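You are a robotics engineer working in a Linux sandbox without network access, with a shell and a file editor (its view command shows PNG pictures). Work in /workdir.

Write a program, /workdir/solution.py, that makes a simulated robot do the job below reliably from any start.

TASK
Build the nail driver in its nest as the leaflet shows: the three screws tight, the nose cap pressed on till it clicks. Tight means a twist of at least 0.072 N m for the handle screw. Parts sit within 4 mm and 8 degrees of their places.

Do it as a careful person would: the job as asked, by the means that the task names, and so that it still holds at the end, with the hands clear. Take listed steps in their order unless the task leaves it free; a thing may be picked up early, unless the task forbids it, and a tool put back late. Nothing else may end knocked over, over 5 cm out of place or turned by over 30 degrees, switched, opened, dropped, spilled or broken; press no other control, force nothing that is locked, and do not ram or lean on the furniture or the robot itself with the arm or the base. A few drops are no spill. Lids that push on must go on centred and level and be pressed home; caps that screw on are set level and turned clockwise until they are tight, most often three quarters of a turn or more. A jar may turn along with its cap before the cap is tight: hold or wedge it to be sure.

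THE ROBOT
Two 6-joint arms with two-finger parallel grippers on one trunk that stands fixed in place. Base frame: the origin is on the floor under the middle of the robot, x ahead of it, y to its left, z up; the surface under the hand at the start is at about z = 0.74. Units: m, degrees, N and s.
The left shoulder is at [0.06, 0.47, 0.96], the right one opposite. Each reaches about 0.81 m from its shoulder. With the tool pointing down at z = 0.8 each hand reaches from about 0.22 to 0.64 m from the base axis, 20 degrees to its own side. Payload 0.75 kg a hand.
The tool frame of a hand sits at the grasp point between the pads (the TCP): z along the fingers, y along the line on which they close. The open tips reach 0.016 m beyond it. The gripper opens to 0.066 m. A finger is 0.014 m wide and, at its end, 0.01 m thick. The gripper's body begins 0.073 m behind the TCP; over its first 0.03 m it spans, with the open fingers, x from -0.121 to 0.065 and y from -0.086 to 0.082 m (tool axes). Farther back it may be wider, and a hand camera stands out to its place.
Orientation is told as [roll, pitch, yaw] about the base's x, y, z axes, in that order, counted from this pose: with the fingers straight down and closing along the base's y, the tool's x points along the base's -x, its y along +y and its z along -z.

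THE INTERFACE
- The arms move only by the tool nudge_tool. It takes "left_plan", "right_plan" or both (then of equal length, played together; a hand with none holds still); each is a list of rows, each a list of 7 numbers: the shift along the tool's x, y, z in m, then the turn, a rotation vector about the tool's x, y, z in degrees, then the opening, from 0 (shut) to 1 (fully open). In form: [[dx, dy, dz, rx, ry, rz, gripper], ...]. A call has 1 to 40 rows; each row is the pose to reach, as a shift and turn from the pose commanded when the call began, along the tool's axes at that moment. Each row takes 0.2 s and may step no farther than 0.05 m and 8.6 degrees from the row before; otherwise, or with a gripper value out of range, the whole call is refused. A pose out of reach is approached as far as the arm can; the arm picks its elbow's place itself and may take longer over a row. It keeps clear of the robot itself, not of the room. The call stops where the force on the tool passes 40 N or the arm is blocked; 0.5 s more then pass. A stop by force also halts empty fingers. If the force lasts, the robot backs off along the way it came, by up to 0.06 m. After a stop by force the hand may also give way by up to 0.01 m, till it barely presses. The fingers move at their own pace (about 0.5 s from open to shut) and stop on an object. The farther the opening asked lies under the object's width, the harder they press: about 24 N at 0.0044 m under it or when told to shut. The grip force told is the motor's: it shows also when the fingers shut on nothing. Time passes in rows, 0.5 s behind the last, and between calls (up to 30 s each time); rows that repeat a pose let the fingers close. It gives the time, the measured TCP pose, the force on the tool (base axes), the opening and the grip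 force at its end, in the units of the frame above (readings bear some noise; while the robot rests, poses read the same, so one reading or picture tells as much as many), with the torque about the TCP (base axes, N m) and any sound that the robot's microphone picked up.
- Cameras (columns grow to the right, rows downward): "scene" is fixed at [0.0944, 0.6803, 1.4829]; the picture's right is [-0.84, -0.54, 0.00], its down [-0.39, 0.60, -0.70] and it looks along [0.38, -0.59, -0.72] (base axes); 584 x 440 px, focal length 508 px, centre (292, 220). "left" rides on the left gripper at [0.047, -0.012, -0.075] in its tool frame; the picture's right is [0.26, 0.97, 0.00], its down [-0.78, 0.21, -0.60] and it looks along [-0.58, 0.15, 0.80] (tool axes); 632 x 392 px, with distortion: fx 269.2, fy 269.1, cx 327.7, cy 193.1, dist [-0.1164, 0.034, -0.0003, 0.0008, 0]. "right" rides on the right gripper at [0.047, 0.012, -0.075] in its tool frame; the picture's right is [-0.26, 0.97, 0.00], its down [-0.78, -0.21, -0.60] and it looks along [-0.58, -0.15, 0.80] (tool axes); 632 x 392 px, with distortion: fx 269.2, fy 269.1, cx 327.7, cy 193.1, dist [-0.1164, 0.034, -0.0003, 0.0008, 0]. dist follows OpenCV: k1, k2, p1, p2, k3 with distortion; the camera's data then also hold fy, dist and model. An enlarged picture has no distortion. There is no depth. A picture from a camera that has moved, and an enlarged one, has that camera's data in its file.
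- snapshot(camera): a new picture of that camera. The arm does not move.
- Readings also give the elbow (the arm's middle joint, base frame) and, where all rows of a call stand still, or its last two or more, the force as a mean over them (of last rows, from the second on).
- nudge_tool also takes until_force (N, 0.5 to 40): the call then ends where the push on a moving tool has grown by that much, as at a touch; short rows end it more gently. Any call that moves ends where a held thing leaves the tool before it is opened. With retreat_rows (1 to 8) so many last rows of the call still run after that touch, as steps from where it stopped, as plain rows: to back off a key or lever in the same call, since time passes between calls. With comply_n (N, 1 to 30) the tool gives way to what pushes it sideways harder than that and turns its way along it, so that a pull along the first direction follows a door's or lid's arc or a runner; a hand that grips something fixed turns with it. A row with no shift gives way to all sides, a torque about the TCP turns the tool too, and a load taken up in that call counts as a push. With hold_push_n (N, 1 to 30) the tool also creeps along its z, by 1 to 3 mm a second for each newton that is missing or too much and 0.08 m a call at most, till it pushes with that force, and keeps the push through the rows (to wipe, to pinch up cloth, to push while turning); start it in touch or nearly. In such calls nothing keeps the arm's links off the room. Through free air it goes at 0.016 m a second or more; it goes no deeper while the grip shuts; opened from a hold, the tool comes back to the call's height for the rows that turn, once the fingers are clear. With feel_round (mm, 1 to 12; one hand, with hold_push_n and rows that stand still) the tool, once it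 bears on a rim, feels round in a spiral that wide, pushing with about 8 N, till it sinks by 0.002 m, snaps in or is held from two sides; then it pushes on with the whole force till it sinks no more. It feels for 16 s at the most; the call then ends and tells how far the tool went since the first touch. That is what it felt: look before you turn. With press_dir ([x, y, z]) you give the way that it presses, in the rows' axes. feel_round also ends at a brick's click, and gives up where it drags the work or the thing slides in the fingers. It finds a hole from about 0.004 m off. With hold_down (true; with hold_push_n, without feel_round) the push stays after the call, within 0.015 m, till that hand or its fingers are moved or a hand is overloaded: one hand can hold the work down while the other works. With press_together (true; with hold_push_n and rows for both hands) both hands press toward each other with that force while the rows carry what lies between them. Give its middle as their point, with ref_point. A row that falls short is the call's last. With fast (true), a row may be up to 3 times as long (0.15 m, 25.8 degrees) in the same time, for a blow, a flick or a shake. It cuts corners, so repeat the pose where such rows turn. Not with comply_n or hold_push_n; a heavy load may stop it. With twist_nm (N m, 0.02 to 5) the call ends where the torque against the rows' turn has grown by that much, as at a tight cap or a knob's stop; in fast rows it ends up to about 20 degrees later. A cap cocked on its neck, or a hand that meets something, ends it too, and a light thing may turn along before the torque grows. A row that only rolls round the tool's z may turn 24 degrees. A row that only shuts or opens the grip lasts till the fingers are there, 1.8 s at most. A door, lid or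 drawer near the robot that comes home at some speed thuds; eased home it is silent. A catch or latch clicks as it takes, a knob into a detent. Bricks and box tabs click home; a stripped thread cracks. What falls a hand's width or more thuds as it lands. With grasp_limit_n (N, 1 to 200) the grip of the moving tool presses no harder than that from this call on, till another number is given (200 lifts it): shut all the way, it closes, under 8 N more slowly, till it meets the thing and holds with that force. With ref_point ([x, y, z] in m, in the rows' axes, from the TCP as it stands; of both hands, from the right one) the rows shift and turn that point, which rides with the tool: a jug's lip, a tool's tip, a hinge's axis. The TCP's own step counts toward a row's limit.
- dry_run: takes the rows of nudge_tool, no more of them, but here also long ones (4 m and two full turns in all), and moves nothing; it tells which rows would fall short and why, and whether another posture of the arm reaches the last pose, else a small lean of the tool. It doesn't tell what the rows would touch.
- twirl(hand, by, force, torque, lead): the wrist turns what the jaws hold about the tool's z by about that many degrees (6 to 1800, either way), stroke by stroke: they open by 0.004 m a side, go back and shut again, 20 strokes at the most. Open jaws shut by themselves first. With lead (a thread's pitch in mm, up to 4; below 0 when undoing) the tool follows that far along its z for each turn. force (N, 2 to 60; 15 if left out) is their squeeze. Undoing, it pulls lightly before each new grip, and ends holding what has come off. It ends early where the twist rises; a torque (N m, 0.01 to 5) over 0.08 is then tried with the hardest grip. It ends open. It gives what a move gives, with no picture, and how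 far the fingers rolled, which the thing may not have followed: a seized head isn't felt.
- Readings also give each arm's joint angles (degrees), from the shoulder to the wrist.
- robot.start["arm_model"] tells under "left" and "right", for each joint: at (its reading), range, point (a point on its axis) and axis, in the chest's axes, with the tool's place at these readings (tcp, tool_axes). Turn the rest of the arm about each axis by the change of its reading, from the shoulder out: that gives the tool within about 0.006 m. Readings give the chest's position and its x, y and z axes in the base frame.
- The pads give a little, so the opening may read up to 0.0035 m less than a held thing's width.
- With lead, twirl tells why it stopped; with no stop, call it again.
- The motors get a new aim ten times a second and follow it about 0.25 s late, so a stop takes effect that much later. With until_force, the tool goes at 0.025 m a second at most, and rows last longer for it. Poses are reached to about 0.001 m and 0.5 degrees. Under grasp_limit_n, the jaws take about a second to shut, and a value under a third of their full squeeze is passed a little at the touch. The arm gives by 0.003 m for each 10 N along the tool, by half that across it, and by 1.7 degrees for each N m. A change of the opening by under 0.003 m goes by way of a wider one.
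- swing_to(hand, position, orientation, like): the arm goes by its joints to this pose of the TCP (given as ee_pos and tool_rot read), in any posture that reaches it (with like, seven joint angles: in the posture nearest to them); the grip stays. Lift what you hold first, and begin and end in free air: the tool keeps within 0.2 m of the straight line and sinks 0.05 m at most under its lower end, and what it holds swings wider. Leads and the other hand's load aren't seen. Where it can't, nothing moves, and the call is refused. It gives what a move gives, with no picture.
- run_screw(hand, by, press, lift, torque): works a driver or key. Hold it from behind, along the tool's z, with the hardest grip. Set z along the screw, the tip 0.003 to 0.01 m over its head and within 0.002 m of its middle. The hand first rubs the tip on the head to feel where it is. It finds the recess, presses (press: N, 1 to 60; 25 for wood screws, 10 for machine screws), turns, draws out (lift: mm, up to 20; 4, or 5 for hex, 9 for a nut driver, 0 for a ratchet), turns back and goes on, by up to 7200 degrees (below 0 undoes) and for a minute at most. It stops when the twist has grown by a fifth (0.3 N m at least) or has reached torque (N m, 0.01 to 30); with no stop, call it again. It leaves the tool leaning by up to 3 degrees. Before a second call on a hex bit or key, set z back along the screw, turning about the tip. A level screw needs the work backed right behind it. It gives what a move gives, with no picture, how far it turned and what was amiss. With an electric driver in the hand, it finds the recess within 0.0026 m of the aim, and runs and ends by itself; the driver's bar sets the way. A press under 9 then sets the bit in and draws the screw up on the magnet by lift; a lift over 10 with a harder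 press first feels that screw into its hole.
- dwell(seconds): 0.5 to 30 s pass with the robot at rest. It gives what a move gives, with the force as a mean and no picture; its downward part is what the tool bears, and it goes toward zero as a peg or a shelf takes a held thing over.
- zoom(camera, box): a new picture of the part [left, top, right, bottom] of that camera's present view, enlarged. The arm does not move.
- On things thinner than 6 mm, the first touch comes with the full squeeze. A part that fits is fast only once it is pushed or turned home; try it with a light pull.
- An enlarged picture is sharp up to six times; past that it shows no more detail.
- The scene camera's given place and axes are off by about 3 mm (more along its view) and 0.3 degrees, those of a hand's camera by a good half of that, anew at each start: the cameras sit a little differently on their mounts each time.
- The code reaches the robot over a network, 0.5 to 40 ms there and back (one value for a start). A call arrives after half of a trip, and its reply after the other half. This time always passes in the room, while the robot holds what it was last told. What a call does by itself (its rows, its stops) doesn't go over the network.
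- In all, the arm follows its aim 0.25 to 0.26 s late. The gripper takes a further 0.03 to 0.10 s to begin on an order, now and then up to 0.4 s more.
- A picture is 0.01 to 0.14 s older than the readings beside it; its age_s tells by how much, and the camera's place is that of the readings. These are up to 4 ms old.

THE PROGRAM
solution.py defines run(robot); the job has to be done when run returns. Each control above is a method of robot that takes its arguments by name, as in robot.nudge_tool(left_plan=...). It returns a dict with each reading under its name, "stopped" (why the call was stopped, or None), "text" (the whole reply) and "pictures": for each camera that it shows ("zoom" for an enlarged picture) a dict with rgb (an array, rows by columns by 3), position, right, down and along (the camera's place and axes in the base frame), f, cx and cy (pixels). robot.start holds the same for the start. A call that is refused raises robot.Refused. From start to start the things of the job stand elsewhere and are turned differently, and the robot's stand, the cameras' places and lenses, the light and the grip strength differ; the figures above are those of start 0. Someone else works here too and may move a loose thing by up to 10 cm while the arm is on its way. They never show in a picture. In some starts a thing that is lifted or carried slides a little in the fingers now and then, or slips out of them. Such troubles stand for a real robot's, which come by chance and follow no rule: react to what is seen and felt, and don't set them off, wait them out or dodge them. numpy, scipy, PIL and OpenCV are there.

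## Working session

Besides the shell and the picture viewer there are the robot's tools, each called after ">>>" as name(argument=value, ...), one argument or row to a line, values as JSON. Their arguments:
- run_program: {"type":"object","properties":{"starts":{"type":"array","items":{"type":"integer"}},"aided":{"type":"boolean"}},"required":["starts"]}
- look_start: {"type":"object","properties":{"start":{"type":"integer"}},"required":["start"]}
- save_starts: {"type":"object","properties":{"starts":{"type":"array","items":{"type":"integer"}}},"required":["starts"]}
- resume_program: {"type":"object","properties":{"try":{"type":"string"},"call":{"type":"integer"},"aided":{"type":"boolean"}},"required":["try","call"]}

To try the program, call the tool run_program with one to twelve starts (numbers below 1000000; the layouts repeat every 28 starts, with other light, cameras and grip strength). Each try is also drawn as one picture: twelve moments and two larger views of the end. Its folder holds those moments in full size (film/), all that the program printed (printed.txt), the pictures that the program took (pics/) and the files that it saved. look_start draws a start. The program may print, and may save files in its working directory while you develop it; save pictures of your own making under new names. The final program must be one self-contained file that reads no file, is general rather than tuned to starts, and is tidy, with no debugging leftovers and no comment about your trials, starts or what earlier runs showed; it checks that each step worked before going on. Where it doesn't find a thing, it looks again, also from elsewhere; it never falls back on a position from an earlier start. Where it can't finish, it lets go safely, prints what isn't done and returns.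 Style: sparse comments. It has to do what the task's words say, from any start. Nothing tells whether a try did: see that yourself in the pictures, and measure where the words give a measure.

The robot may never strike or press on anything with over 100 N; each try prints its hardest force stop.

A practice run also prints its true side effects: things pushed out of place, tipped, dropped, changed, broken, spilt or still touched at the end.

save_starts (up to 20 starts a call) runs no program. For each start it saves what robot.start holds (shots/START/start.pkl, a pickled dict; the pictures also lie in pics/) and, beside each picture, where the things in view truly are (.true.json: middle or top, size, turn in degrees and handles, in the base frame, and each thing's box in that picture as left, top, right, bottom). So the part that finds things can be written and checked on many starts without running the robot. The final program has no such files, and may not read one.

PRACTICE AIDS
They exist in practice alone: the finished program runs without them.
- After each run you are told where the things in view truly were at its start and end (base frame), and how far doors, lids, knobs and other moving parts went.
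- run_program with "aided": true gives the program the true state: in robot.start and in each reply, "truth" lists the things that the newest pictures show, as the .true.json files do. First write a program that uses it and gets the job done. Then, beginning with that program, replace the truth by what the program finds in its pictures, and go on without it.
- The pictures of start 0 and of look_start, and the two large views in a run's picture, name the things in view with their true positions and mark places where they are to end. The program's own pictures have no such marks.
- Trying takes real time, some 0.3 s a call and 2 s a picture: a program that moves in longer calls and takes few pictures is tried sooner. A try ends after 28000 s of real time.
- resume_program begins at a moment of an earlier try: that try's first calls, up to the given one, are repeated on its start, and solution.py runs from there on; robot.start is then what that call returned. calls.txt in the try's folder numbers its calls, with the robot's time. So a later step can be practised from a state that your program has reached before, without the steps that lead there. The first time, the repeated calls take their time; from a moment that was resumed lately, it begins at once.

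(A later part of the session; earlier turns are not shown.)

View /tmp/m1.png

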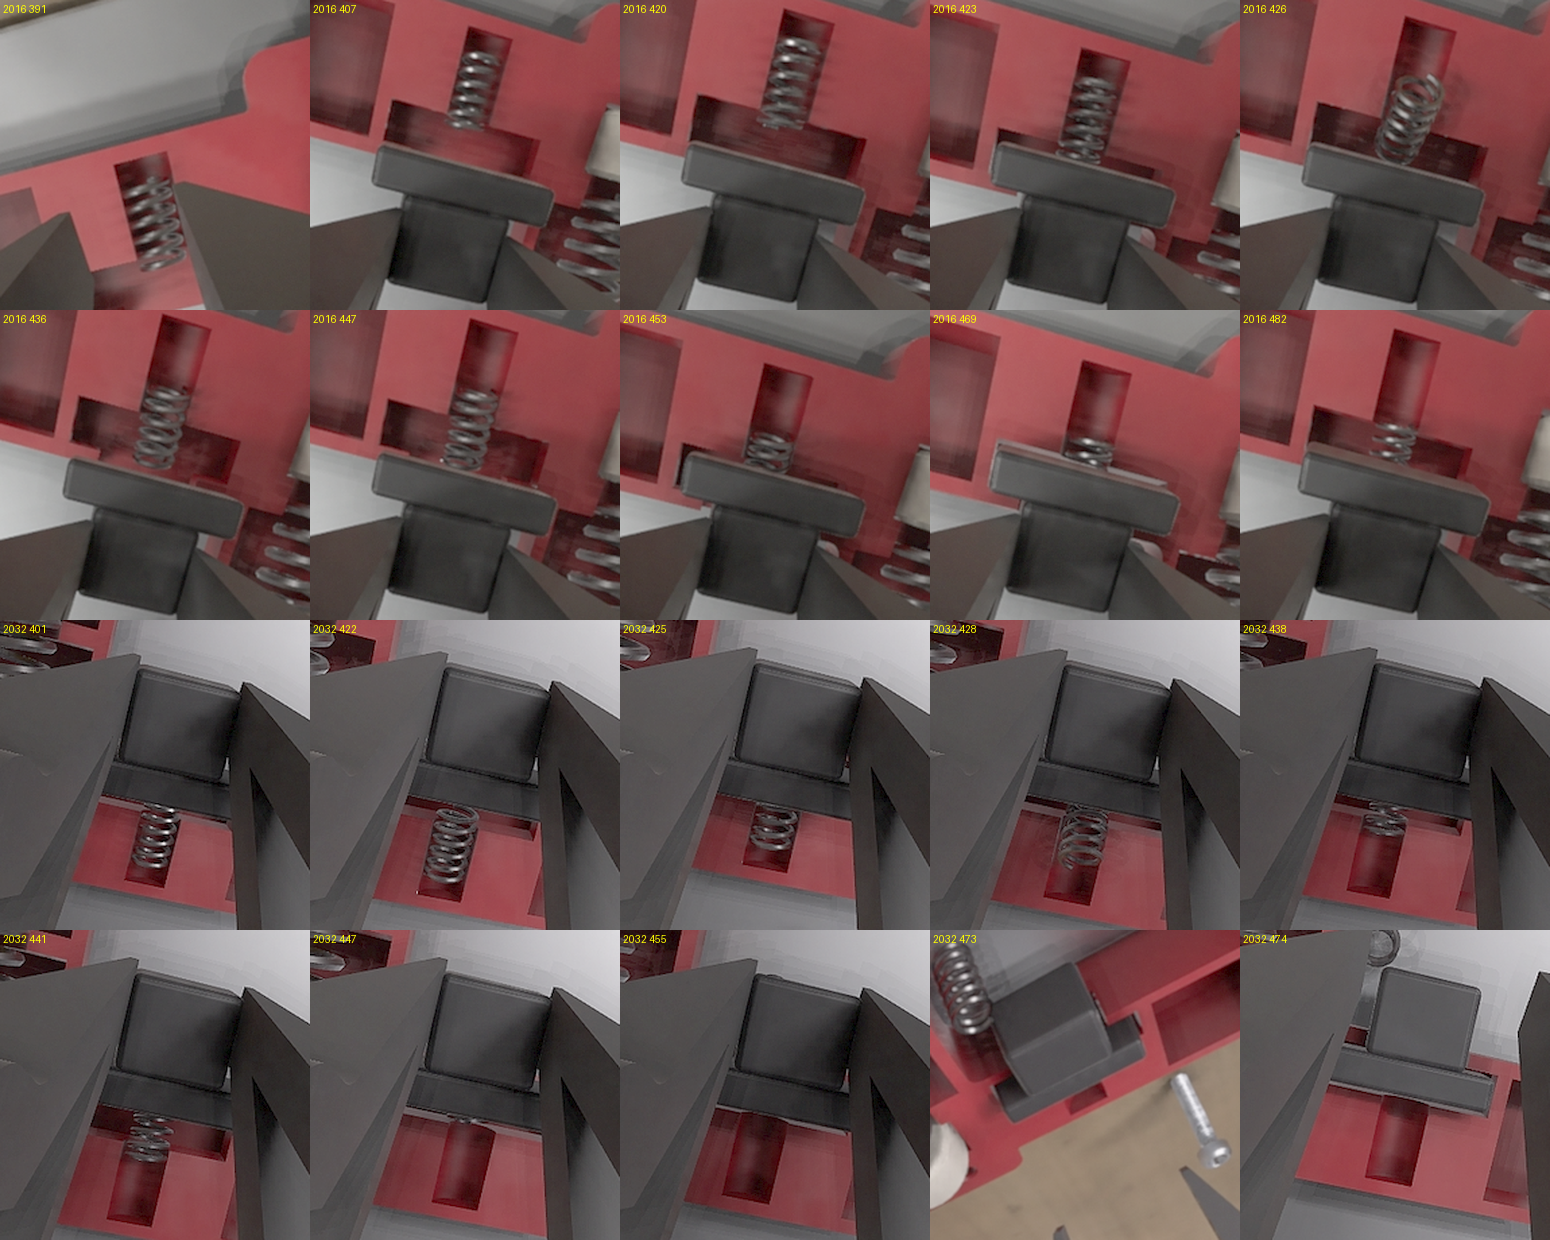

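```bash
cd /workdir; wc -l src/*.py; cat src/e_parts.py
```

```text
    90 src/a_geom.py
   165 src/b_shape.py
   171 src/c_view.py
   258 src/d_arm.py
   179 src/e_parts.py
   309 src/f_bench.py
   205 src/g_survey.py
   160 src/h_search.py
    65 src/i_plan.py
   271 src/j_hands.py
    94 src/k_driver.py
    25 src/kin0.py
   320 src/m_job.py
  2312 total

# ---------------------------------------------------------------- the things
# The nest's frame: x from the handle's rear to its nose, z up from the plate, the grip toward -y.

HALF = 17
HOLES = [(9.3, -6), (132.1, -28), (25.3, -93.8)]
PEGS = [(9.3, 10), (117, -28)]
PINS = [(-5.4, 0), (30, 25.4), (120, 25.4), (155.4, 14.5), (155.4, -14.5), (85, -25.4), (3.6, -86), (46.4, -86)]
BOLTS = [(85, -105.5), (186.4, -105.5), (186.4, -51.5)]
POCKETS = [(41.1, 61.8), (66, 74.7), (79, 105.7), (109.8, 132.1), (136.3, 143)]
NEST = Shape([block((-17, 202.7), (-121.9, 36.1), (-1.2, -0.9), GREY), block((186.5, 199), (-15.5, 15.5), (0, 13))]
             + [lathe([(0, 4.8), (7, 4.8), (11.3, 2.9)], DARK, Z, (x, y, 0)) for x, y in PINS]
             + [lathe([(0, 7), (4, 7)], None, Z, (x, y, 0)) for x, y in BOLTS], surfaces=1)
BOARD = Shape([block((-120, 120), (-56, 56), (0, 8), ANY)]
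              + [block((x - 5, x + 5), (14, 41), (8, 18)) for x in (-100, -24)]
              + [block((x - a, x + a), (y - b, y + b), (8, 10.4)) for x, y, a, b in (
                  (-83, -32, 22, 10), (-4, -32, 18, 10), (51, -32, 7, 11), (96, -32, 6, 8), (87, 27.5, 17, 11))], surfaces=1)
SOCKETS = [(-48, 0), (-8, 0), (32, 0)]
STAND = Shape([block((-74.7, 74.7), (-24, 24), (0, 21), ANY)], [Rim(circle((*at, 21.5), 3), look=DARK) for at in SOCKETS])
RACK = Shape([block((-38, 38), (-34.5, 126.5), (-6, 60), ANY),
              lathe([(86, 12), (169, 15), (175, 14), (183, 10)], GOLD, Z, (0, 90, 0))])
LEAFLET = Shape([Solid([(x, y, z) for x, z in ((-1, 0), (154, 280), (200, 0)) for y in (-210, 210)])],
                [Rim([(45, 210, 85), (0, 210, 5), (0, -210, 5), (45, -210, 85)], (-.87, 0, .5), GREY, False)])


def shell(height, bevels):
    return [slab(xs, ys, (0, height), radii, bevels, RED) for xs, ys, radii in (
        ((0, 149.7), (-19.9, 19.9), (5.5, 4.5, 4.5, 5.5)), ((9, 41), (-104.7, 0), (7.3, 7.3, 0, 0)),
        ((109.7, 140.7), (-36.8, 0), (6.2, 6.2, 0, 0)))]


def pegged_half():
    sides = [[(18.2, 0), (18.2, 11.2), (32.9, 11.2), (32.9, 9.2), (41.1, 9.2)]]
    sides += [[(a, 9.2), (a, 16.8), (b, 16.8), (b, 9.2)] for a, b in POCKETS]
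    lines = [np.array(line)[::-s] * (1, s) for line in sides for s in (1, -1)]
    slot = np.array([(41, 10.4), (37.9, 10.4), (37.9, 16.8), (29.1, 16.8), (29.1, 4.8), (12, 4.8)])
    lines.append(np.vstack([slot, slot[::-1] * (1, -1)]) + (0, -39.9))
    lines.append([(12.2, -83.6), (37.9, -83.6), (37.9, -59.9), (12.2, -59.9), (12.2, -83.6)])
    rims = [Rim(level(line, HALF), look=DARK, closed=False) for line in lines]
    rims += [Rim(circle((*at, HALF), 2.7), look=DARK) for at in HOLES]
    pegs = [lathe([(HALF, 2.4), (HALF + 5, 2)], None, Z, (*at, 0)) for at in PEGS]
    return Shape(shell(HALF, (3, 0)) + pegs, rims)


CLOSED = Shape(shell(2 * HALF, (3, 3)), [Rim(circle((*at, 2 * HALF), 3.1), look=DARK) for at in HOLES])
HEAD = Shape([lathe([(0, 4.4), (2.6, 4.4), (4, 3.5)], METAL, Z)], [Rim(circle((0, 0, 4), 2.9))])
RESTING, RECESS = 4.6, 2.0


def rod(look, *steps):
    """A turned part from (start, end, radius) steps."""
    return Shape([lathe([(a, r - 0.7), (a + 0.7, r), (b - 0.7, r), (b, r - 0.7)], look) for a, b, r in steps])


# A grasp's skew is how the part turns as the fingers shut on it.
STRAIGHT = np.eye(4)
Grasp = namedtuple('Grasp', 'pose width cost skew', defaults=[STRAIGHT])


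def pinches(at, across, width, depth, cost=0.0, leans=range(-45, 46, 5)):
    """Grasps round a point, with the fingers' lowest corner `depth` mm below it."""
    grasps = []
    for y, lean in itertools.product((across, -across), leans):
        R = rot(y * lean * DEG) @ np.c_[np.cross(Z, y), y, -Z]
        slope = -R[2, 0]
        along = np.clip(7 * slope, -3.5, 3.5)
        p = at - R @ (TIP + along * X) - Z * (depth - slope * (5 * np.sign(slope) - along))
        grasps.append(Grasp(frame(R, p * MM), width, cost))
    return grasps


class Thing:
    """Something on the table; its pose is None while unknown."""

    def __init__(self, name, shape):
        self.name, self.shape, self.pose = name, shape, None
        self.relief = None, []

    @property
    def middle(self):
        return apply(self.pose, self.shape.middle)


class Part(Thing):
    """A loose part. It belongs at `home`, gets there by `route` (mm along the nest and up) and may fall `drop` mm.

    It looks alike when turned about `axis`, if it has one.
    """

    def __init__(self, name, shape, home, grasps, route, drop=1.0, axis=None, weight=0.0, cradle=None):
        super().__init__(name, shape)
        self.home, self.grasps, self.route, self.drop = shift(*home), grasps, route, drop
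        self.axis, self.weight, self.cradle, self.spares = axis, weight, cradle, list(grasps)
        self.spins = self.plays = np.array([np.eye(4)] if axis is None else [turn(axis, a) for a in range(0, 360, 5)])
        self.points, self.lead, self.size = shape.cloud(6), shape.middle, np.ptp(shape.corners) / MM
        self.fitted, self.cradled, self.sought, self.trail = False, cradle is not None, False, None
        self.look = next((s.look for s in shape.solids if s.look), DARK)
        self.rests, self.room, self.sway, self.tight = [(np.eye(4), range(0, 360, 12))], (-3.5, 3.5), 4, False
        self.slack, self.misses = 3.7 if axis is None else 4.2, 0


def make_parts():
    def half(name, shape, z):
        grasps = pinches((58, 0, HALF), Y, 40, 10) + pinches((70, 0, HALF), Y, 40, 10, 0.1)
        grasps += pinches((98, 0, HALF), Y, 40, 10, 0.6) + pinches((25, -66, HALF), X, 32, 10, 1.5)
        grasps += pinches((125, -8.5, HALF), Y, 57, 10, 3) + pinches((25, -98, HALF), X, 32, 10, 3)
        part = Part(name, shape, (0, 0, z), grasps, [(0, 16), (0, 0)], weight=0.7)
        for a in (-24, -12, 12, 24):
            skew = shift(64) @ turn(Z, a) @ shift(-64)
            part.spares += [g._replace(skew=skew) for g in pinches((64, 0, HALF), Y, 40, 10, 1 + abs(a) / 24)]
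        return part

    def round_part(name, shape, home, width, holds, route, drop, cradle, weight=0.0):
        grasps = sum((pinches((x, 0, 0), Y, width, depth, cost) for x, depth, cost in holds), [])
        return Part(name, shape, (*home, HALF), grasps, route, drop, X, weight, shift(*cradle))

    drilled = Shape(shell(HALF, (0, 3)), [Rim(circle((*at, HALF), 3.1), look=DARK) for at in HOLES])
    buffer = Shape([lathe([(-7, 9.8), (-5.8, 11), (5.8, 11), (7, 9.8)], METAL)])
    tee = [(11.1, 9.6), (-5.7, 9.6), (-5.7, 15.5), (-11.8, 15.5)]
    button = Shape([slab((-12, -5.5), (-15.7, 15.7), (-7, 7), [0.8] * 4, (0.5, 0.5), BLACK),
                    slab((-8, 11.3), (-9.8, 9.8), (-7, 7), [0.8] * 4, (0.5, 0.5), BLACK)],
                   [Rim([(x, s * y, s * 7) for x, y in tee + [(x, -y) for x, y in tee[::-1]]], s * Z, BLACK) for s in (1, -1)])
    screw = Shape([lathe([(-24.9, 1.7), (-24.1, 2.3), (0, 2.3)], CHROME, Z), Solid(HEAD.corners / MM, CHROME)], HEAD.rims)
    cap = Shape([lathe([(-17, 10.7), (-16.7, 11), (15.7, 11), (17, 9.7)], CHROME)],
                [Rim(circle((x, 0, 0), r, X), s * X, CHROME)
                 for x, r, s in ((-17, 8.5, -1), (-8.2, 11, -1), (-9.2, 11, 1), (17, 4.5, 1))])
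    cross = np.vstack([apply(turn(Z, a), [(5.1, -1.2, 220), (5.1, 1.2, 220), (1.2, 1.2, 220)]) for a in (0, 90, 180, 270)])
    pads = [Rim([(s * 20.7, s * y, z) for y, z in ((-12.9, 126), (12.9, 126), (12.9, 190), (-12.9, 190))], s * X, PAD)
            for s in (1, -1)]
    driver = Shape([slab((-20.7, 20.7), (-20.7, 20.7), (112.3, 220), [6.4] * 4, (5.6, 5.6), GREEN),
                    block((-3.6, 3.6), (-30.5, -10), (98.5, 105.5), RED), block((-3.6, 3.6), (10, 21), (98.5, 105.5)),
                    lathe([(86, 7), (94, 14.2), (112.3, 14.2)], DARK, Z), lathe([(0, 1), (7, 3), (86, 3.4)], None, Z)],
                   [Rim(cross, look=LIGHT), *pads])
    screw_grasps = pinches((0, 0, 1), Y, 9, 4, 0, range(-45, 1, 5))
    lying = [Grasp(turn(Y, -90) @ g.pose, 9, 1.0) for g in pinches((0, 0, 0), Y, 9, 3, 0, range(-20, 41, 5))]
    screw_grasps += [g for g in lying if g.pose[2, 0] < 0 and g.pose[2, 2] < -0.49]
    lying += [Grasp(turn(Y, -90) @ g.pose, 9, 4.0) for g in pinches((0, 0, 0), Y, 9, 3, 0, (-50, -40, -30, 45, 50))]
    parts = [
        half('pegged half', pegged_half(), 0),
        round_part('tube', rod(METAL, (-67.5, 24, 8.5), (-55.7, -50.1, 12.9), (0, 67.5, 6.8)), (192.5, 0), 17,
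                   [(-18, 5, 0), (-12, 5, 0.1), (0, 5, 0.5), (14, 5, 1)], [(0, 14), (0, 0)], 2, (-37.5, 27.5, 22), 1.3),
        round_part('buffer', buffer, (25.5, 0), 22, [(0, 2, 0)], [(2, 13), (2, 7), (-1, 7), (-0.5, 2)], 6.5, (51, -32, 19)),
        round_part('ram', rod(GOLD, (-26.5, 17.4, 8.75), (0, 26.5, 3.8)), (97, 0), 17.5,
                   [(-6, 3, 0), (-11, 3, 0.6), (-1, 3, 0.6)], [(-3.5, 12), (-3.5, 0)], 6, (-78, -32, 17), 0.9),
        round_part('ram spring', Coil(36.4, 7.8, 1, 7), (51.3, 0), 18,
                   [(-2, 3, 0), (-8, 3, 0.5), (4, 3, 0.5)], [(0, 21), (0, 0)], 6, (-4, -32, 17)),
        round_part('button spring', Coil(16, 3.95, 0.55, 6), (20.8, -39.9), 9,
                   [(0, 1, 0)], [(2, 10), (2, 3.5)], 5, (96, -32, 12.5)),
        Part('button', button, (42.8, -39.9, HALF),
             pinches((5, 0, 7), Y, 20, 6) + pinches((3, 0, 7), Y, 20, 5, 0.2) + pinches((-9, 0, 7), Y, 32, 5, 0.6),
             [(7, 15), (7, 9), (-0.7, 9), (-0.7, 0)], 2),
        half('drilled half', drilled, HALF),
        *[Part('screw', screw, (*at, 2 * HALF), screw_grasps, [(0, 28), (0, 21.5), (0, 11)], 12, Z) for at in HOLES],
        round_part('cap', cap, (254, 0), 22, [(4, 4, 0), (0, 4, 0.3)], [(31, 0), (16, 0)], 0, (87, 27.5, 19)),
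        Part('driver', driver, (0, 0, 0), pinches((0, 0, 142), Y, 41, 4, 0, (60, 65, 70)), [(0, 0)], weight=2.5),
    ]
    cap = parts[-2]
    cap.lead, cap.slack, cap.sway, cap.room, cap.look = -17 * MM * X, 3, 1.2, (-3, 19), METAL
    for part in parts[2], parts[4], parts[5]:
        part.plays = np.concatenate([part.spins, turn(Z, 180) @ part.spins])
    for part, length in (parts[2], 14), (parts[3], 53), (cap, 34):
        part.spares += pinches((0, 0, 0), X, length, 3, 1, [0])
    cap.spares += pinches((0, 0, 0), Y, 22, 2, 0.8)
    parts[1].rests = [(turn(Y, 2.5), range(0, 360, 5))]
    parts[2].rests += [(turn(Y, 90), [0])]
    cap.rests += [(turn(Y, a), [0]) for a in (90, -90)]
    parts[7].route = [(0, 16), (0, 7), (0, 0)]
    parts[3].room, parts[4].room, parts[5].room = (-9, 13), (-4, 13), (-3.5, 7)
    parts[6].spares += pinches((-0.3, 0, 7), X, 23.3, 8, 0.3)
    for at, across, width in ((5, 0, 7), Y, 20), ((-0.3, 0, 7), X, 23.3):
        grasps = pinches(at, across, width, 7, 3, (-55, -50, -45, -40, 40, 45, 50, 55))
        parts[6].spares += [g._replace(skew=skew) for g in grasps for skew in (STRAIGHT, turn(Z, 20), turn(Z, -20))]
    parts[-1].plays, parts[-1].lead = parts[-3].spins, np.zeros(3)
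    for part in parts:
        if part.name == 'screw':
            part.lead, part.slack = -25 * MM * Z, 3
            part.spares = screw_grasps + lying + pinches((0, 0, 1), Y, 9, 4, 4, (-55, -50, 15, 30, 45))
            part.rests = [(np.eye(4), [0]), (turn(Y, 85.5), range(0, 360, 20))]
    return parts
```

```bash
cd /workdir; cat src/m_job.py
```

```text
# ---------------------------------------------------------------- the job

class Builder(Driving):
    """Follows the leaflet."""

    shoved = False

    def footprint(self):
        """Points on the table plan that the work will cover."""
        half, tube = self.parts[:2]
        points = [apply(half.home, half.points), apply(tube.home, tube.points), apply(shift(35) @ self.cap.home, self.cap.points)]
        return cKDTree(apply(self.nest.pose, np.vstack(points))[:, :2])

    def stopover(self, part, goal):
        """A free and level place for a part on its way to a goal, and the move that takes it there."""
        terrain, work, options = self.terrain(part), self.footprint(), []
        for _ in range(3000):
            xy = self.nest.middle[:2] + self.random.normal(size=2) * (0.11, 0.16)
            ground = terrain.at(terrain.exact, xy)
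            if ground > TABLE + MM and part.name != 'screw':
                continue
            attitude = frame(part.pose[:3, :3]) if part.name == 'screw' and self.random.random() < 0.5 else np.eye(4)
            pose = placed(part.shape, xy, TABLE + PLATE * (ground > TABLE + MM), turn(Z, self.random.uniform(0, 360)) @ attitude)
            points = apply(pose, part.points)
            room = (points[::4, None] + circle((0, 0, 0), 0.014, n=8)).reshape(-1, 3)
            if (np.ptp(terrain.at(terrain.exact, room)) < MM and terrain.at(terrain.wide, room).max() < TABLE + PLATE + MM
                    and self.on_table(room - 0.02 * X).all() and work.query(points[:, :2])[0].min() > 0.038):
                legs = (part.spares, part.pose, [pose]), (part.grasps, pose, [goal])
                far = 2 * norm(xy - part.middle[:2]) + 2 * norm(xy - goal[:2, 3])
                options.append((far + sum(ranked(self.arms, part, *leg)[0][0] for leg in legs), pose))
            if len(options) > (100 if part.name == 'screw' else 250):
                break
        start, found = part.pose, (None, None)
        for cost, pose in sorted(options, key=lambda o: o[0])[:25]:
            move = np.isfinite(cost) and plan(self.arms, part, part.spares, [pose], terrain)
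            if move:
                part.pose = pose
                onward = plan(self.arms, part, part.grasps, [goal], terrain, part.drop)
                part.pose = start
                log('stopover', '%.1f' % cost, '%.1f' % move.cost, onward and '%.1f' % onward.cost)
                if onward:
                    return pose, move
                found = found if found[1] else (pose, move)
        return found

    def put_aside(self, part, goal):
        """Moves a part to a place from which it is easier to take to a goal; tells whether there is one."""
        pose, move = self.stopover(part, goal)
        log('ASIDE', part.name, '0', move and (move.arm.name, apply(inv(self.nest.pose) @ pose, part.shape.middle) / MM))
        if move:
            self.pick(part, move)
            self.set_down(part, move, pose)
            log('TRUTH', tr(part))
            self.find(part, part.middle[None])
        return bool(move)

    def make_room(self, part):
        """Pushes the screwdriver block a little aside, once, if that puts a part within reach; tells whether it has."""
        home, terrain, spins = self.rack.pose, self.terrain(), self.screws[0].spins
        fists = pinches((0, 0, 0), Y, 0, 0, leans=range(-55, 56, 5))
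        for spot, way in () if self.shoved else (((0, 152), -Y), ((0, -58), Y), ((-60, 46), X), ((60, 46), -X)):
            way, spot = home[:3, :3] @ way, home @ shift(*spot, 46)
            self.rack.pose = self.driver.pose = raised(home, 32, way)
            helps = plan(self.arms, part, part.spares, [], self.terrain(part))
            self.rack.pose = self.driver.pose = home
            pushes = [(stance(arm, spot, spins, fist, terrain, (0,)), arm) for arm in self.arms for fist in fists]
            push, arm = min(pushes, key=lambda p: p[0].cost if p[0] else np.inf)
            log('ROOM', way, bool(helps), push and (arm.name, push.cost, push.tool[:3, 2]))
            if helps and push:
                self.shoved = True
                self.travel(arm, raised(push.tool, 40), 0)
                arm.go(push.tool, 1.5)
                arm.feel(raised(push.tool, 41, way))
                log('shoved', arm.miss(push.tool))
                arm.go(push.tool)
                self.find(self.driver, self.driver.middle[None])
                log('block', untwist(inv(home) @ self.rack.pose) / U6)
                return True
        return False

    def persist(self, part, step, tries=12):
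        """Repeats a step with a part until it says that it has worked."""
        trouble = None
        for _ in range(tries):
            try:
                if self.held(part):
                    self.free_hands()
                elif trouble and (part.pose is not None or part.trail is not None):
                    self.relocate(part)
                trouble = None
                if part.pose is None:
                    self.find(part, self.nest.middle[None])
                if step():
                    return
            except (Lost, Blocked) as error:
                log('LOST', part.name, type(error).__name__, error, tr(part))
                trouble = error
        raise trouble or Failed('the %s would not go into its place' % part.name)

    def relocate(self, part):
        """Finds a part again, which may also lie in its place or on it."""
        trail, part.fitted = part.trail if part.pose is None else part.middle[None], False
        if part is not self.driver and all(p.fitted for p in self.parts[:min(self.parts.index(part), 8)]):
            home = self.base(part).pose @ part.home
            if norm((trail - apply(home, part.shape.middle))[:, :2], axis=1).min() < 0.035:
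                part.pose = home if part.pose is None else part.pose
                if self.confirm(part, self.active) is not None:
                    return
        self.find(part, trail)

    def clear_away(self, screw):
        if self.footprint().query(apply(screw.pose, screw.points)[:, :2])[0].min() > 0.024:
            return True
        if not self.put_aside(screw, self.nest.pose @ screw.home):
            raise Blocked('a screw is in the way and out of reach')
        return False

    def assign_holes(self):
        screws = [s for s in self.screws if not s.fitted]
        homes = min(itertools.permutations(s.home for s in screws), key=lambda homes: sum(
            min(ranked(self.arms, s, s.grasps, s.pose, [self.nest.pose @ home])[0][0], 10)
            for s, home in zip(screws, homes) if s.pose is not None))
        for screw, home in zip(screws, homes):
            screw.home = home

    def snap(self, arm, way):
        """Pushes the held cap harder and harder along the tube, until it clicks."""
        cap, tool = self.cap, arm.pose
        for force in (4, 8, 12, 15, 18, 21, 24, 27):
            try:
                reply = arm.push(raised(tool, (arm.pose - tool)[:3, 3] @ way / MM - 4, way), -force * way, 0.6)
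            finally:
                cap.tight = arm.clicked
            log('snap %d' % force, reply['stopped'], said(reply), self.offset(cap, arm.pose @ arm.hold))
            if cap.tight or arm.adrift or self.offset(cap, arm.pose @ arm.hold)[0] < -9:
                break

    def verify(self, part, views):
        """Tells whether a part is in its place (None if it is not seen), and notes where it is."""
        if part.name == 'screw':
            heights = [h for h in (self.rise(view, part) for view in views) if h is not None]
            part.pose = raised(self.halves[0].pose @ part.home, np.mean(heights)) if heights else part.pose
            return bool(heights) or None
        seen = self.check(views, part)
        if seen is None:
            return None
        half = self.halves[0]
        if self.astray(part, seen):
            part.pose = seen
            return False
        if part is half:
            part.pose = rested(part.shape, self.nest.pose, seen)
        else:
            part.pose = half.pose @ shift(self.offset(part, seen)[0]) @ part.home
        return True

    def confirm(self, part, arm, there=None):
        """Looks at a part from elsewhere, unless it is known already to be there, in its place."""
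        views = []
        for choice in (100, 6, 6):
            if there or (there is not None and len(views) > 1):
                break
            if self.shoot(arm, part.middle, 0.2, choice):
                views.append(self.glance(arm, part))
                there = self.verify(part, views[-2:])
        log('TRUTH', part.name, there, self.offset(part, part.pose), off(part))
        part.fitted = bool(there) or (part is self.cap and part.tight)
        return there

    def fit(self, part):
        """Takes a part to its place in the work; tells whether it is there."""
        goal, anchors = self.base(part).pose @ part.home, self.anchors(part)
        way = goal[:3, 0] if part is self.cap else Z
        if part is self.spring:
            goal = goal @ shift(self.offset(self.ram, self.ram.pose)[0] / 2)
        goals, terrain = [goal @ shift(part.route[-1][0])], self.terrain(part)
        move = plan(self.arms, part, part.grasps, goals, terrain, part.drop)
        if move is None and self.put_aside(part, goals[0]):
            return False
        move = move or plan(self.arms, part, part.grasps, goals, terrain, 2 * part.drop)
        log('PLAN', part.name, move and (move.arm.name, round(float(move.cost), 2), move.pick.gap, round(float(move.places[0].lift), 1), move.pick.tool[2, :3], move.places[0].tool[2, :3]))
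        if move is None and self.make_room(part):
            return False
        if move is None:
            raise Blocked('the %s is out of reach' % part.name)
        arm, place = move.arm, move.places[0]
        self.pick(part, move)
        lift = place.lift
        if part.axis is X and lift:
            lift = np.clip(self.terrain().finger_lift(goal @ place.spin @ inv(arm.hold), arm.width + 5) + 2, lift, lift + 3)
        route = [raised(goal @ shift(x) @ place.spin, max(z, lift)) for x, z in part.route]
        tools = [T @ inv(arm.hold) for T in (raised(route[0], 8 if way is Z else 25), route[-1], raised(route[0], 35))]
        self.travel(arm, tools[0])
        with self.watching(arm, apply(route[0], part.lead) + np.outer((2, 8), Z * MM), tools, way * (way is not Z)):
            self.insert(arm, route, anchors, way)
            log('arrived', True, '%.1f' % lift)
            if part is self.cap:
                self.snap(arm, way)
            self.release(arm, goal @ shift(0 if part.tight else part.route[-1][0]))
            there = self.verify(part, [self.glance(a, part) for a in (self.watcher, arm) if a])
        if self.confirm(part, arm, there) is None and not part.fitted:
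            self.find(part, part.middle[None])
        return part.fitted

    def regrasp(self, part, grasps, goal):
        """Takes hold of a part that lies in the work, so as to slide it to a goal; gives the arm."""
        move = plan(self.arms, part, grasps, [goal], self.terrain(part), 1.5)
        log('SLIDE', part.name, move and (move.arm.name, round(float(move.cost), 2), move.pick.gap, move.pick.lift, move.places[0].lift))
        if move is None:
            raise Blocked('the %s is out of reach' % part.name)
        self.pick(part, move, 0)
        return move.arm

    def set_ram(self, x, within):
        """Fits the ram and slides it until it is x mm ahead of its place; tells whether it is there."""
        ram, along = self.ram, self.halves[0].pose[:3, 0]
        if not (ram.fitted or self.fit(ram)):
            return False
        pose, at = ram.pose, self.offset(ram, ram.pose)[0]
        if abs(x - at) > within:
            distance = np.clip(x - at, -10.5, 10.5)
            spot = np.mean(POCKETS[2]) - ram.home[0, 3] / MM - at - distance / 2
            arm = self.regrasp(ram, pinches((spot, 0, 0), Y, 17.5, -1.5, leans=range(-30, 31, 5)), pose @ shift(distance))
            tool, lead = raised(raised(arm.pose, distance, along), -2.5), 0
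            for _ in range(4):
                arm.feel(raised(tool, lead, along), 0.003)
                log('drag', arm.miss(tool) @ self.nest.pose[:3, :3])
                if abs(arm.miss(tool) @ along) < 1.2:
                    break
                lead = np.clip(lead + 0.7 * arm.miss(tool) @ along, -4, 4)
            self.release(arm, pose @ shift(distance - arm.miss(tool) @ along))
            self.confirm(ram, arm, self.verify(ram, [self.glance(arm, ram)]))
        return ram.fitted and abs(x - self.offset(ram, ram.pose)[0]) <= within

    def set_cap(self):
        """Fits the cap and presses it on; tells whether it has clicked."""
        cap, half = self.cap, self.halves[0]
        if (cap.fitted or self.fit(cap)) and not cap.tight:
            arm = self.regrasp(cap, cap.grasps, half.pose @ cap.home)
            self.snap(arm, half.pose[:3, 0])
            self.release(arm, half.pose @ cap.home)
            self.confirm(cap, arm)
        return cap.tight

    def build(self):
        self.first_look()
        log('FOUND', [t.name for t in self.things if t.pose is None])
        checkpoint(self, 'looked')
        self.assign_holes()
        for screw in self.screws:
            self.persist(screw, lambda: self.clear_away(screw))
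        for part in self.parts[:8]:
            checkpoint(self, part.name.replace(' ', '_'))
            if DEV.get('short') and part in self.parts[2:7]:
                part.fitted = True
                continue
            self.persist(part, lambda: self.set_ram(6.5, 2.4) if part is self.ram else part.fitted or self.fit(part))
            if part is self.spring:
                self.persist(self.ram, lambda: self.set_ram(-1, 1.9))
        self.close_up()
        if DEV.get('inner'): return
        for k, screw in enumerate(self.screws):
            if k and DEV.get('short'):
                screw.tight = True
                continue
            checkpoint(self, 'screw%d' % k)
            self.assign_holes()
            self.persist(screw, lambda: screw.fitted or self.fit(screw))
        checkpoint(self, 'driver')
        self.persist(self.driver, self.drive)
        checkpoint(self, 'cap')
        self.persist(self.cap, self.set_cap)

    def close_up(self):
        """From here on the two halves are one thing, and hide what is inside."""
        half = self.halves[0]
        half.shape, half.relief = CLOSED, (None, [])
        for part in self.parts[2:6] + self.halves[1:]:
            part.pose = None

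    def free_hands(self):
        for arm in self.arms:
            if arm.held is self.driver:
                self.put_back(arm)
            elif arm.held:
                self.lay_down(arm)

    def leave(self):
        """Puts down what is still held, and takes the hands away."""
        with suppress(Failed):
            self.free_hands()
        for arm in self.arms:
            if arm.held:
                self.lay_down(arm)
        if self.active:
            self.park(self.active)

    def lay_down(self, arm):
        """Lowers the held part onto the nearest free place: as it is, but the screwdriver on its side."""
        part, terrain, pose = arm.held, self.terrain(), arm.pose @ arm.hold
        attitude = turn(unit(np.cross(Z, arm.pose[:3, 2])), 90 * (part is self.driver)) @ frame(pose[:3, :3])
        for step in sorted(self.random.normal(size=(600, 2)) * 0.12, key=norm):
            spot = placed(part.shape, pose[:2, 3] + step, TABLE, attitude)
            points, tool = apply(spot, part.points), spot @ inv(arm.hold)
            if (terrain.at(terrain.wide, points).max() < TABLE + MM and self.on_table(points - 0.02 * X).all()
                    and arm.reaches(tool, 3) and terrain.body_lift(arm, tool) < 0):
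                self.travel(arm, raised(tool, 20))
                arm.feel(tool)
                upright = placed(part.shape, pose[:2, 3] + step, TABLE, flat(0, 0, 0, heading(pose)))
                return self.release(arm, spot if part is self.driver else upright)

    def undone(self):
        steps = ['the %s is not in its place' % p.name for p in self.parts[:-1] if not p.fitted]
        steps += ['a screw is not tight' for screw in self.screws if not screw.tight]
        if not self.cap.tight:
            steps.append('the cap has not clicked')
        if self.driver.pose is None or self.driver.pose[2, 2] < 0.9:
            steps.append('the screwdriver is not in its block')
        return steps
```

```bash
cd /workdir; cat src/j_hands.py
```

```text
# ---------------------------------------------------------------- moving parts

TIPS = frame(p=TIP * MM)


class Handler(Searcher):
    """Picks parts up and sets them in place, by sight."""

    def drift(self, view, anchors):
        """The correction of the hand's pose that the things in view ask for, and the camera's covariance after it."""
        camera, cov = view.pose, spread(2.5, 0.6)
        for things, reach in ((anchors, 9), (anchors[1:], 1))[:len(anchors)]:
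            first = things[0]
            group, T = Group([(t.shape, inv(first.pose) @ t.pose) for t in things]), inv(camera) @ first.pose
            prior = carried(T, cov) + loose(group, first.pose, 0.3, 0.15)
            seen, seen_cov, share = view.track(group, [view.pose @ T], prior, reach)
            show(view, Thing(first.name, group), seen, share)
            if share > 0.45:
                T = inv(view.pose) @ seen
                camera, cov = first.pose @ inv(T), carried(inv(T), seen_cov)
        return camera @ inv(view.pose), cov

    def watch(self, arm, part, pose, anchors, margin):
        """A view of a part, with the drift of that camera's hand and its covariance."""
        points, lead = apply(pose, part.shape.corners), apply(pose, part.lead)
        if part is self.driver:
            drift = self.drift(self.view(arm, lead[None], 45), anchors) if anchors else (np.eye(4), spread(2.5, 0.6))
            return self.view(arm, points[points[:, 2] > lead[2] + 0.08], 15), *drift
        if part is self.cap and anchors:
            points, margin = np.vstack([points, apply(self.halves[0].pose, np.array([125, 0, HALF]) * MM)]), 20
        elif arm is self.watcher:
            points = points[norm(points - lead, axis=1) < 0.1]
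        view = self.view(arm, points, margin)
        return view, *self.drift(view, anchors)

    def locate(self, arm, anchors=(), doubt=1.0):
        """Updates how the part lies in the fingers; gives the correction of the hand's pose."""
        part, hand = arm.held, arm.pose
        own, drift, own_cov = self.watch(arm, part, hand @ arm.hold, anchors, 30)
        if self.watcher:
            side, side_drift, side_cov = self.watch(self.watcher, part, hand @ arm.hold, anchors, 35)
            there = inv(side_drift) @ drift
        fits = []
        for pivot, doubt, cost in ((0, doubt, 0), (0, 2, 0.07), *[(a, 1, 0.12) for a in part.sway * np.array([-3, 3, -6, 6])]):
            angles = pivot + doubt * part.sway * np.array([0, -1, 1, -2, 2])
            pose, *poses = [hand @ TIPS @ turn(Y, a) @ inv(TIPS) @ arm.hold for a in angles]
            cov = carried(inv(TIPS) @ arm.hold, spread(np.array([2, 0.5, 2]) * doubt, np.array([1.5, part.sway, 1.5]) * doubt))
            seen, seen_cov, share = own.track(part.shape, [pose, *poses], cov, 3 * doubt)
            shares = [share]
            if share > 0.45:
                pose, cov = seen, 2 * seen_cov
            true = drift @ pose
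            if self.watcher:
                both = cov + carried(inv(own.pose) @ pose, own_cov)
                total = both + carried(inv(side.pose) @ there @ pose, side_cov)
                seen, _, share = side.track(part.shape, [there @ pose], total, 1 + 3 * doubt)
                shares.append(share)
                if share > 0.45:
                    pull = np.linalg.solve(total, untwist(inv(there @ pose) @ seen))
                    pose, true = pose @ twist(cov @ pull), true @ twist(both @ pull)
            fits.append((np.mean(shares) - cost, pose, true, shares))
            if min(shares) - cost > 0.58:
                break
        _, pose, true, shares = max(fits, key=lambda fit: fit[0])
        show(own, part, pose, shares[0])
        if self.watcher: show(side, part, inv(side_drift) @ true, shares[1])
        DEV['held'] = np.array(shares), untwist(inv(hand @ TIPS) @ pose @ inv(arm.hold) @ TIPS) / U6
        arm.hold = inv(hand) @ pose
        return true @ inv(pose)

    def sight(self, arm, part):
        """Takes a close look at a part that is about to be picked; None if it is not there."""
        view = self.view(arm, apply(part.pose, part.shape.corners), 45 if part.cradled else 25)
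        if part.cradled:
            drift = self.drift(view, [self.board])[0]
            poses, reach = [inv(drift) @ part.pose], 3
            cov = spread([1, 0.7, 0.5], [0.1, 0.5, 0.7])
        else:
            poses, reach = turned(part.shape, part.pose, (0, -5, 5)), 8
            cov = loose(part.shape, part.pose, 4, 4) + unsure(view, part.pose, *(2.5, 0.6) if part is self.driver else (0.7, 0.2))
        seen, _, share = view.track(part.shape, poses, cov, reach)
        show(view, part, seen, share)
        log('sight', part.name, '%.2f' % share, untwist(inv(part.pose) @ seen) / U6)
        return seen if share > 0.4 else None

    def pick(self, part, move, lift=25):
        """Takes hold of a part and lifts it; gives the pose in which it lay."""
        arm, grasp, stance = move.arm, move.grasp, move.pick
        terrain, way, opening = self.terrain(), way_out(stance.tool), grasp.width + 2 * stance.gap
        height = next((h for h in range(35, 200, 5) if terrain.flight_lift(arm, raised(stance.tool, h, way), opening) < 0), 200)
        self.travel(arm, raised(stance.tool, height, way), opening)
        seen = self.sight(arm, part)
        if seen is None:
            raise Lost('the %s has moved' % part.name)
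        pose = rested(part.shape, part.pose, seen)
        tool = raised(pose @ stance.spin @ grasp.pose, stance.lift)
        arm.go(raised(tool, 16, way), 1.2)
        if np.ptp(apply(pose, part.shape.corners)[:, 2]) < 0.012 or (part is self.ram and not lift):
            arm.go(raised(tool, 3.5, way), 0.8)
            if part.cradled or not lift:
                arm.grip(grasp.width + 4.5)
            arm.feel(raised(tool, np.clip(terrain.finger_lift(tool, opening) - 3, -8, -4.5)), 0.003)
        else:
            arm.go(tool, 1.2, 0.005)
        log('pick miss', arm.miss(tool))
        arm.grip(0)
        log('pick width %.1f' % arm.width)
        if part.cradled and arm.width > grasp.width + 2:
            arm.grip(arm.width + 4)
            arm.go(raised(arm.pose, 2.5), 1.2)
            arm.grip(0)
            log('pick again', arm.miss(tool), 'width %.1f' % arm.width)
        if not grasp.width - 5 < arm.width < grasp.width + 2:
            arm.grip(max(opening, arm.width + 4))
            arm.go(raised(tool, height, way))
            part.misses += 1
            raise Lost('the fingers missed the %s' % part.name)
        hand = arm.pose
        hold = inv(hand) @ pose @ stance.spin
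        hold = shift(y=-(hold @ grasp.pose)[1, 3] / MM) @ hold
        arm.take(part, hold)
        part.pose, part.cradled = None, False
        if lift:
            arm.go(raised(arm.pose, lift))
        if lift and part.name != 'screw':
            self.locate(arm)
            log('lifted', *DEV['held'])
        return hand @ arm.hold

    def align(self, arm, target, anchors, back, within=0.9):
        """Brings the held part to a pose by sight; gives the way from true poses to the hand's own there."""
        terrain = self.terrain()
        for _ in range(5):
            tool = back @ target @ inv(arm.hold)
            if not arm.reaches(tool, -2, 0.004) or terrain.body_lift(arm, tool, terrain.near) > 8:
                raise Blocked('the %s lies too askew in the fingers' % arm.held.name)
            arm.go(tool, within)
            back = inv(self.locate(arm, anchors, 0.5))
            miss = arm.miss(back @ target @ inv(arm.hold))
            log('align', miss @ self.nest.pose[:3, :3], *DEV['held'])
            if norm(miss * (1, 1, 0.4)) < within:
                break
        return back

    def release(self, arm, pose, gap=3):
        part, way = arm.held, way_out(arm.pose)
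        arm.let_go(gap)
        part.pose = pose
        if self.watcher: show(self.view(self.watcher, apply(pose, part.shape.corners), 35), part, pose, arm.width)
        arm.go(raised(arm.pose, 35, way), step=0.007)

    def short(self, arm, pose, way):
        """How many mm each corner of the held part has still to go, against a way, to get to a pose."""
        corners = arm.held.shape.corners
        return (apply(arm.pose @ arm.hold, corners) - apply(pose, corners)) @ way / MM

    def advance(self, arm, target, anchors, back, way, last, slack):
        """Moves the held part on to a pose, easing it in if it catches; gives whether it is there, and the new `back`."""
        part = arm.held
        seating = last and part in self.halves
        for force, near in zip((3, 5, 7, 0), np.minimum((2.7, 3.4, 4.1, 9), slack)):
            arm.feel(back @ target @ inv(arm.hold))
            back = inv(self.locate(arm, anchors, 0.7))
            tool, short = back @ target @ inv(arm.hold), self.short(arm, back @ target, way)
            aside = norm(np.cross(arm.miss(tool), way))
            log('step', force, arm.miss(tool) @ self.nest.pose[:3, :3], 'high %.1f %.1f' % (short.min(), short.max()), *DEV['held'], off(part))
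            if not force or (short.max() < (1.3 if seating else near if part.axis is X else 2.7) and aside < 2.3):
                break
            if short.max() > slack:
                if not (last and part.axis is None and arm.rub(raised(tool, short.mean()))):
                    break
            elif seating:
                arm.push(raised(tool, -3), -force * Z, 0.6)
        return short.max() < slack and aside < 3.2, back

    def insert(self, arm, route, anchors, way):
        """Takes the held part along a route, and starts over where it stays caught."""
        part, back = arm.held, inv(self.locate(arm, anchors))
        log('over', self.watcher and self.watcher.name, *DEV['held'])
        for attempt in range(6):
            slack = part.slack + 0.5 * attempt * (part.axis is X and part.drop > 3)
            back = self.align(arm, route[0], anchors, back, 1.6 if 'ram' in part.name else 0.9)
            for target in route[1:]:
                there, back = self.advance(arm, target, anchors, back, way, target is route[-1], slack)
                if not there:
                    arm.go(raised(arm.pose, -self.short(arm, back @ route[0], way).min(), way))
                    break
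            else:
                return
        raise Blocked('the %s catches on its way in' % part.name)

    def set_down(self, part, move, pose):
        """Stands the held part on a level place."""
        arm, pose = move.arm, pose @ move.places[0].spin
        self.travel(arm, raised(pose, 20) @ inv(arm.hold))
        if part.name != 'screw':
            self.locate(arm)
            log('set down', *DEV['held'])
        arm.go(raised(pose, 5) @ inv(arm.hold), 1.0)
        arm.feel(raised(pose, -1.5) @ inv(arm.hold), 0.002)
        log('set down', arm.miss(pose @ inv(arm.hold)))
        self.release(arm, rested(part.shape, pose, arm.pose @ arm.hold))

    def check(self, views, part):
        """Where a part that was let go lies, in its place or on top of it; None if it is not seen."""
        middle, home, fits = frame(p=part.shape.middle), self.base(part).pose @ part.home, []
        drifts = [self.drift(view, self.anchors(part)) for view in views]
        first, last = part.room
        places = [np.clip(self.offset(part, part.pose)[0], first, last), *range(round(first / 8) * 8, int(last) + 4, 8)]
        guesses = [(home @ shift(x), spread([3, 1, 1], 2), 0) for x in places] + [(part.pose, spread(2, 4), 0.07)]
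        for up, tilt in [(8, 0 * X)] + [(6, a * s) for a in np.eye(3) for s in (-14, 14)]:
            guesses.append((raised(home @ shift(places[0]) @ middle @ turn(tilt, 1) @ inv(middle), up), spread(2, 5), 0.1))
        for k, (pose, cov, cost) in enumerate(guesses):
            cov, shares = carried(inv(middle), cov), []
            for view, (drift, camera_cov) in zip(views, drifts):
                prior = cov + carried(inv(view.pose) @ inv(drift) @ pose, camera_cov)
                reach = 3 if any(s > 0.45 for s in shares) else 5
                seen, seen_cov, share = view.track(part.shape, [inv(drift) @ pose], prior, reach)
                shares.append(share)
                if share > 0.45:
                    pose, cov = drift @ seen, 2 * seen_cov
            fits.append((np.mean(shares) - cost, pose, shares, k))
            if min(shares) > 0.65 and not cost and part is not self.cap:
                break
        _, pose, shares, k = max(fits, key=lambda fit: fit[0])
        for v, d, s in zip(views, drifts, shares): show(v, part, inv(d[0]) @ pose, s)
        log('check', part.name, k, np.array(shares), np.array([f[0] for f in fits]), self.offset(part, pose), off(part))
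        return pose if max(shares) > 0.5 else None

    def base(self, part):
        return self.nest if part is self.halves[0] else self.halves[0]

    def anchors(self, part):
        """The things by which the cameras take their bearings at a part's place."""
        return self.parts[:2] if part is self.cap else list(dict.fromkeys([self.nest, self.base(part)]))

    def offset(self, part, pose):
        """How far, in mm along the axes of the work, a part at this pose is from its place."""
        return (apply(inv(self.base(part).pose) @ pose, part.shape.middle) - apply(part.home, part.shape.middle)) / MM

    def astray(self, part, pose):
        """Whether a part that is seen at a pose is out of its place."""
        axes = np.eye(3) if part.axis is None else [part.axis]
        x, y, z = self.offset(part, pose)
        tilt = max(angle(pose[:3, :3] @ axis, self.nest.pose[:3, :3] @ axis) for axis in axes)
        tilt = min(tilt, 180 - tilt) if len(part.plays) > len(part.spins) else tilt
        high, askew = (2, 3) if part in self.halves else (3.3, 9)
        return not part.room[0] < x < part.room[1] or abs(y) > 3.5 or z > high or tilt > askew

    def glance(self, arm, part):
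        """A view of a part that lies in its place or near it."""
        if part.name == 'screw':
            return self.view(arm, (self.halves[0].pose @ part.home)[None, :3, 3], 40)
        return self.view(arm, apply(part.pose, part.shape.corners), 60 if part is self.cap else 35)

    def rise(self, view, screw):
        """How many mm a screw's head stands over its seat; None if it is not seen over its hole."""
        half, fits = self.halves[0], []
        seat = half.pose @ screw.home
        view.blockers = [blocker for blocker in view.blockers if blocker[0] is not screw.shape]
        drift, camera_cov = self.drift(view, [self.nest, half])
        for height in np.arange(0, 11, 2.5):
            pose = inv(drift) @ raised(seat, height)
            cov = spread([0.5, 0.5, 1.5], 1) + carried(inv(view.pose) @ pose, camera_cov)
            seen, _, share = view.track(HEAD, [pose], cov, 1.5)
            fits.append((share, (inv(seat) @ drift @ seen)[:3, 3] / MM, seen))
        share, place, seen = max(fits, key=lambda fit: fit[0])
        show(view, Thing('head', HEAD), seen, share)
        log('rise', '%.2f' % share, place, off(screw))
        return place[2] if share > 0.5 and norm(place[:2]) < 2 else None
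```

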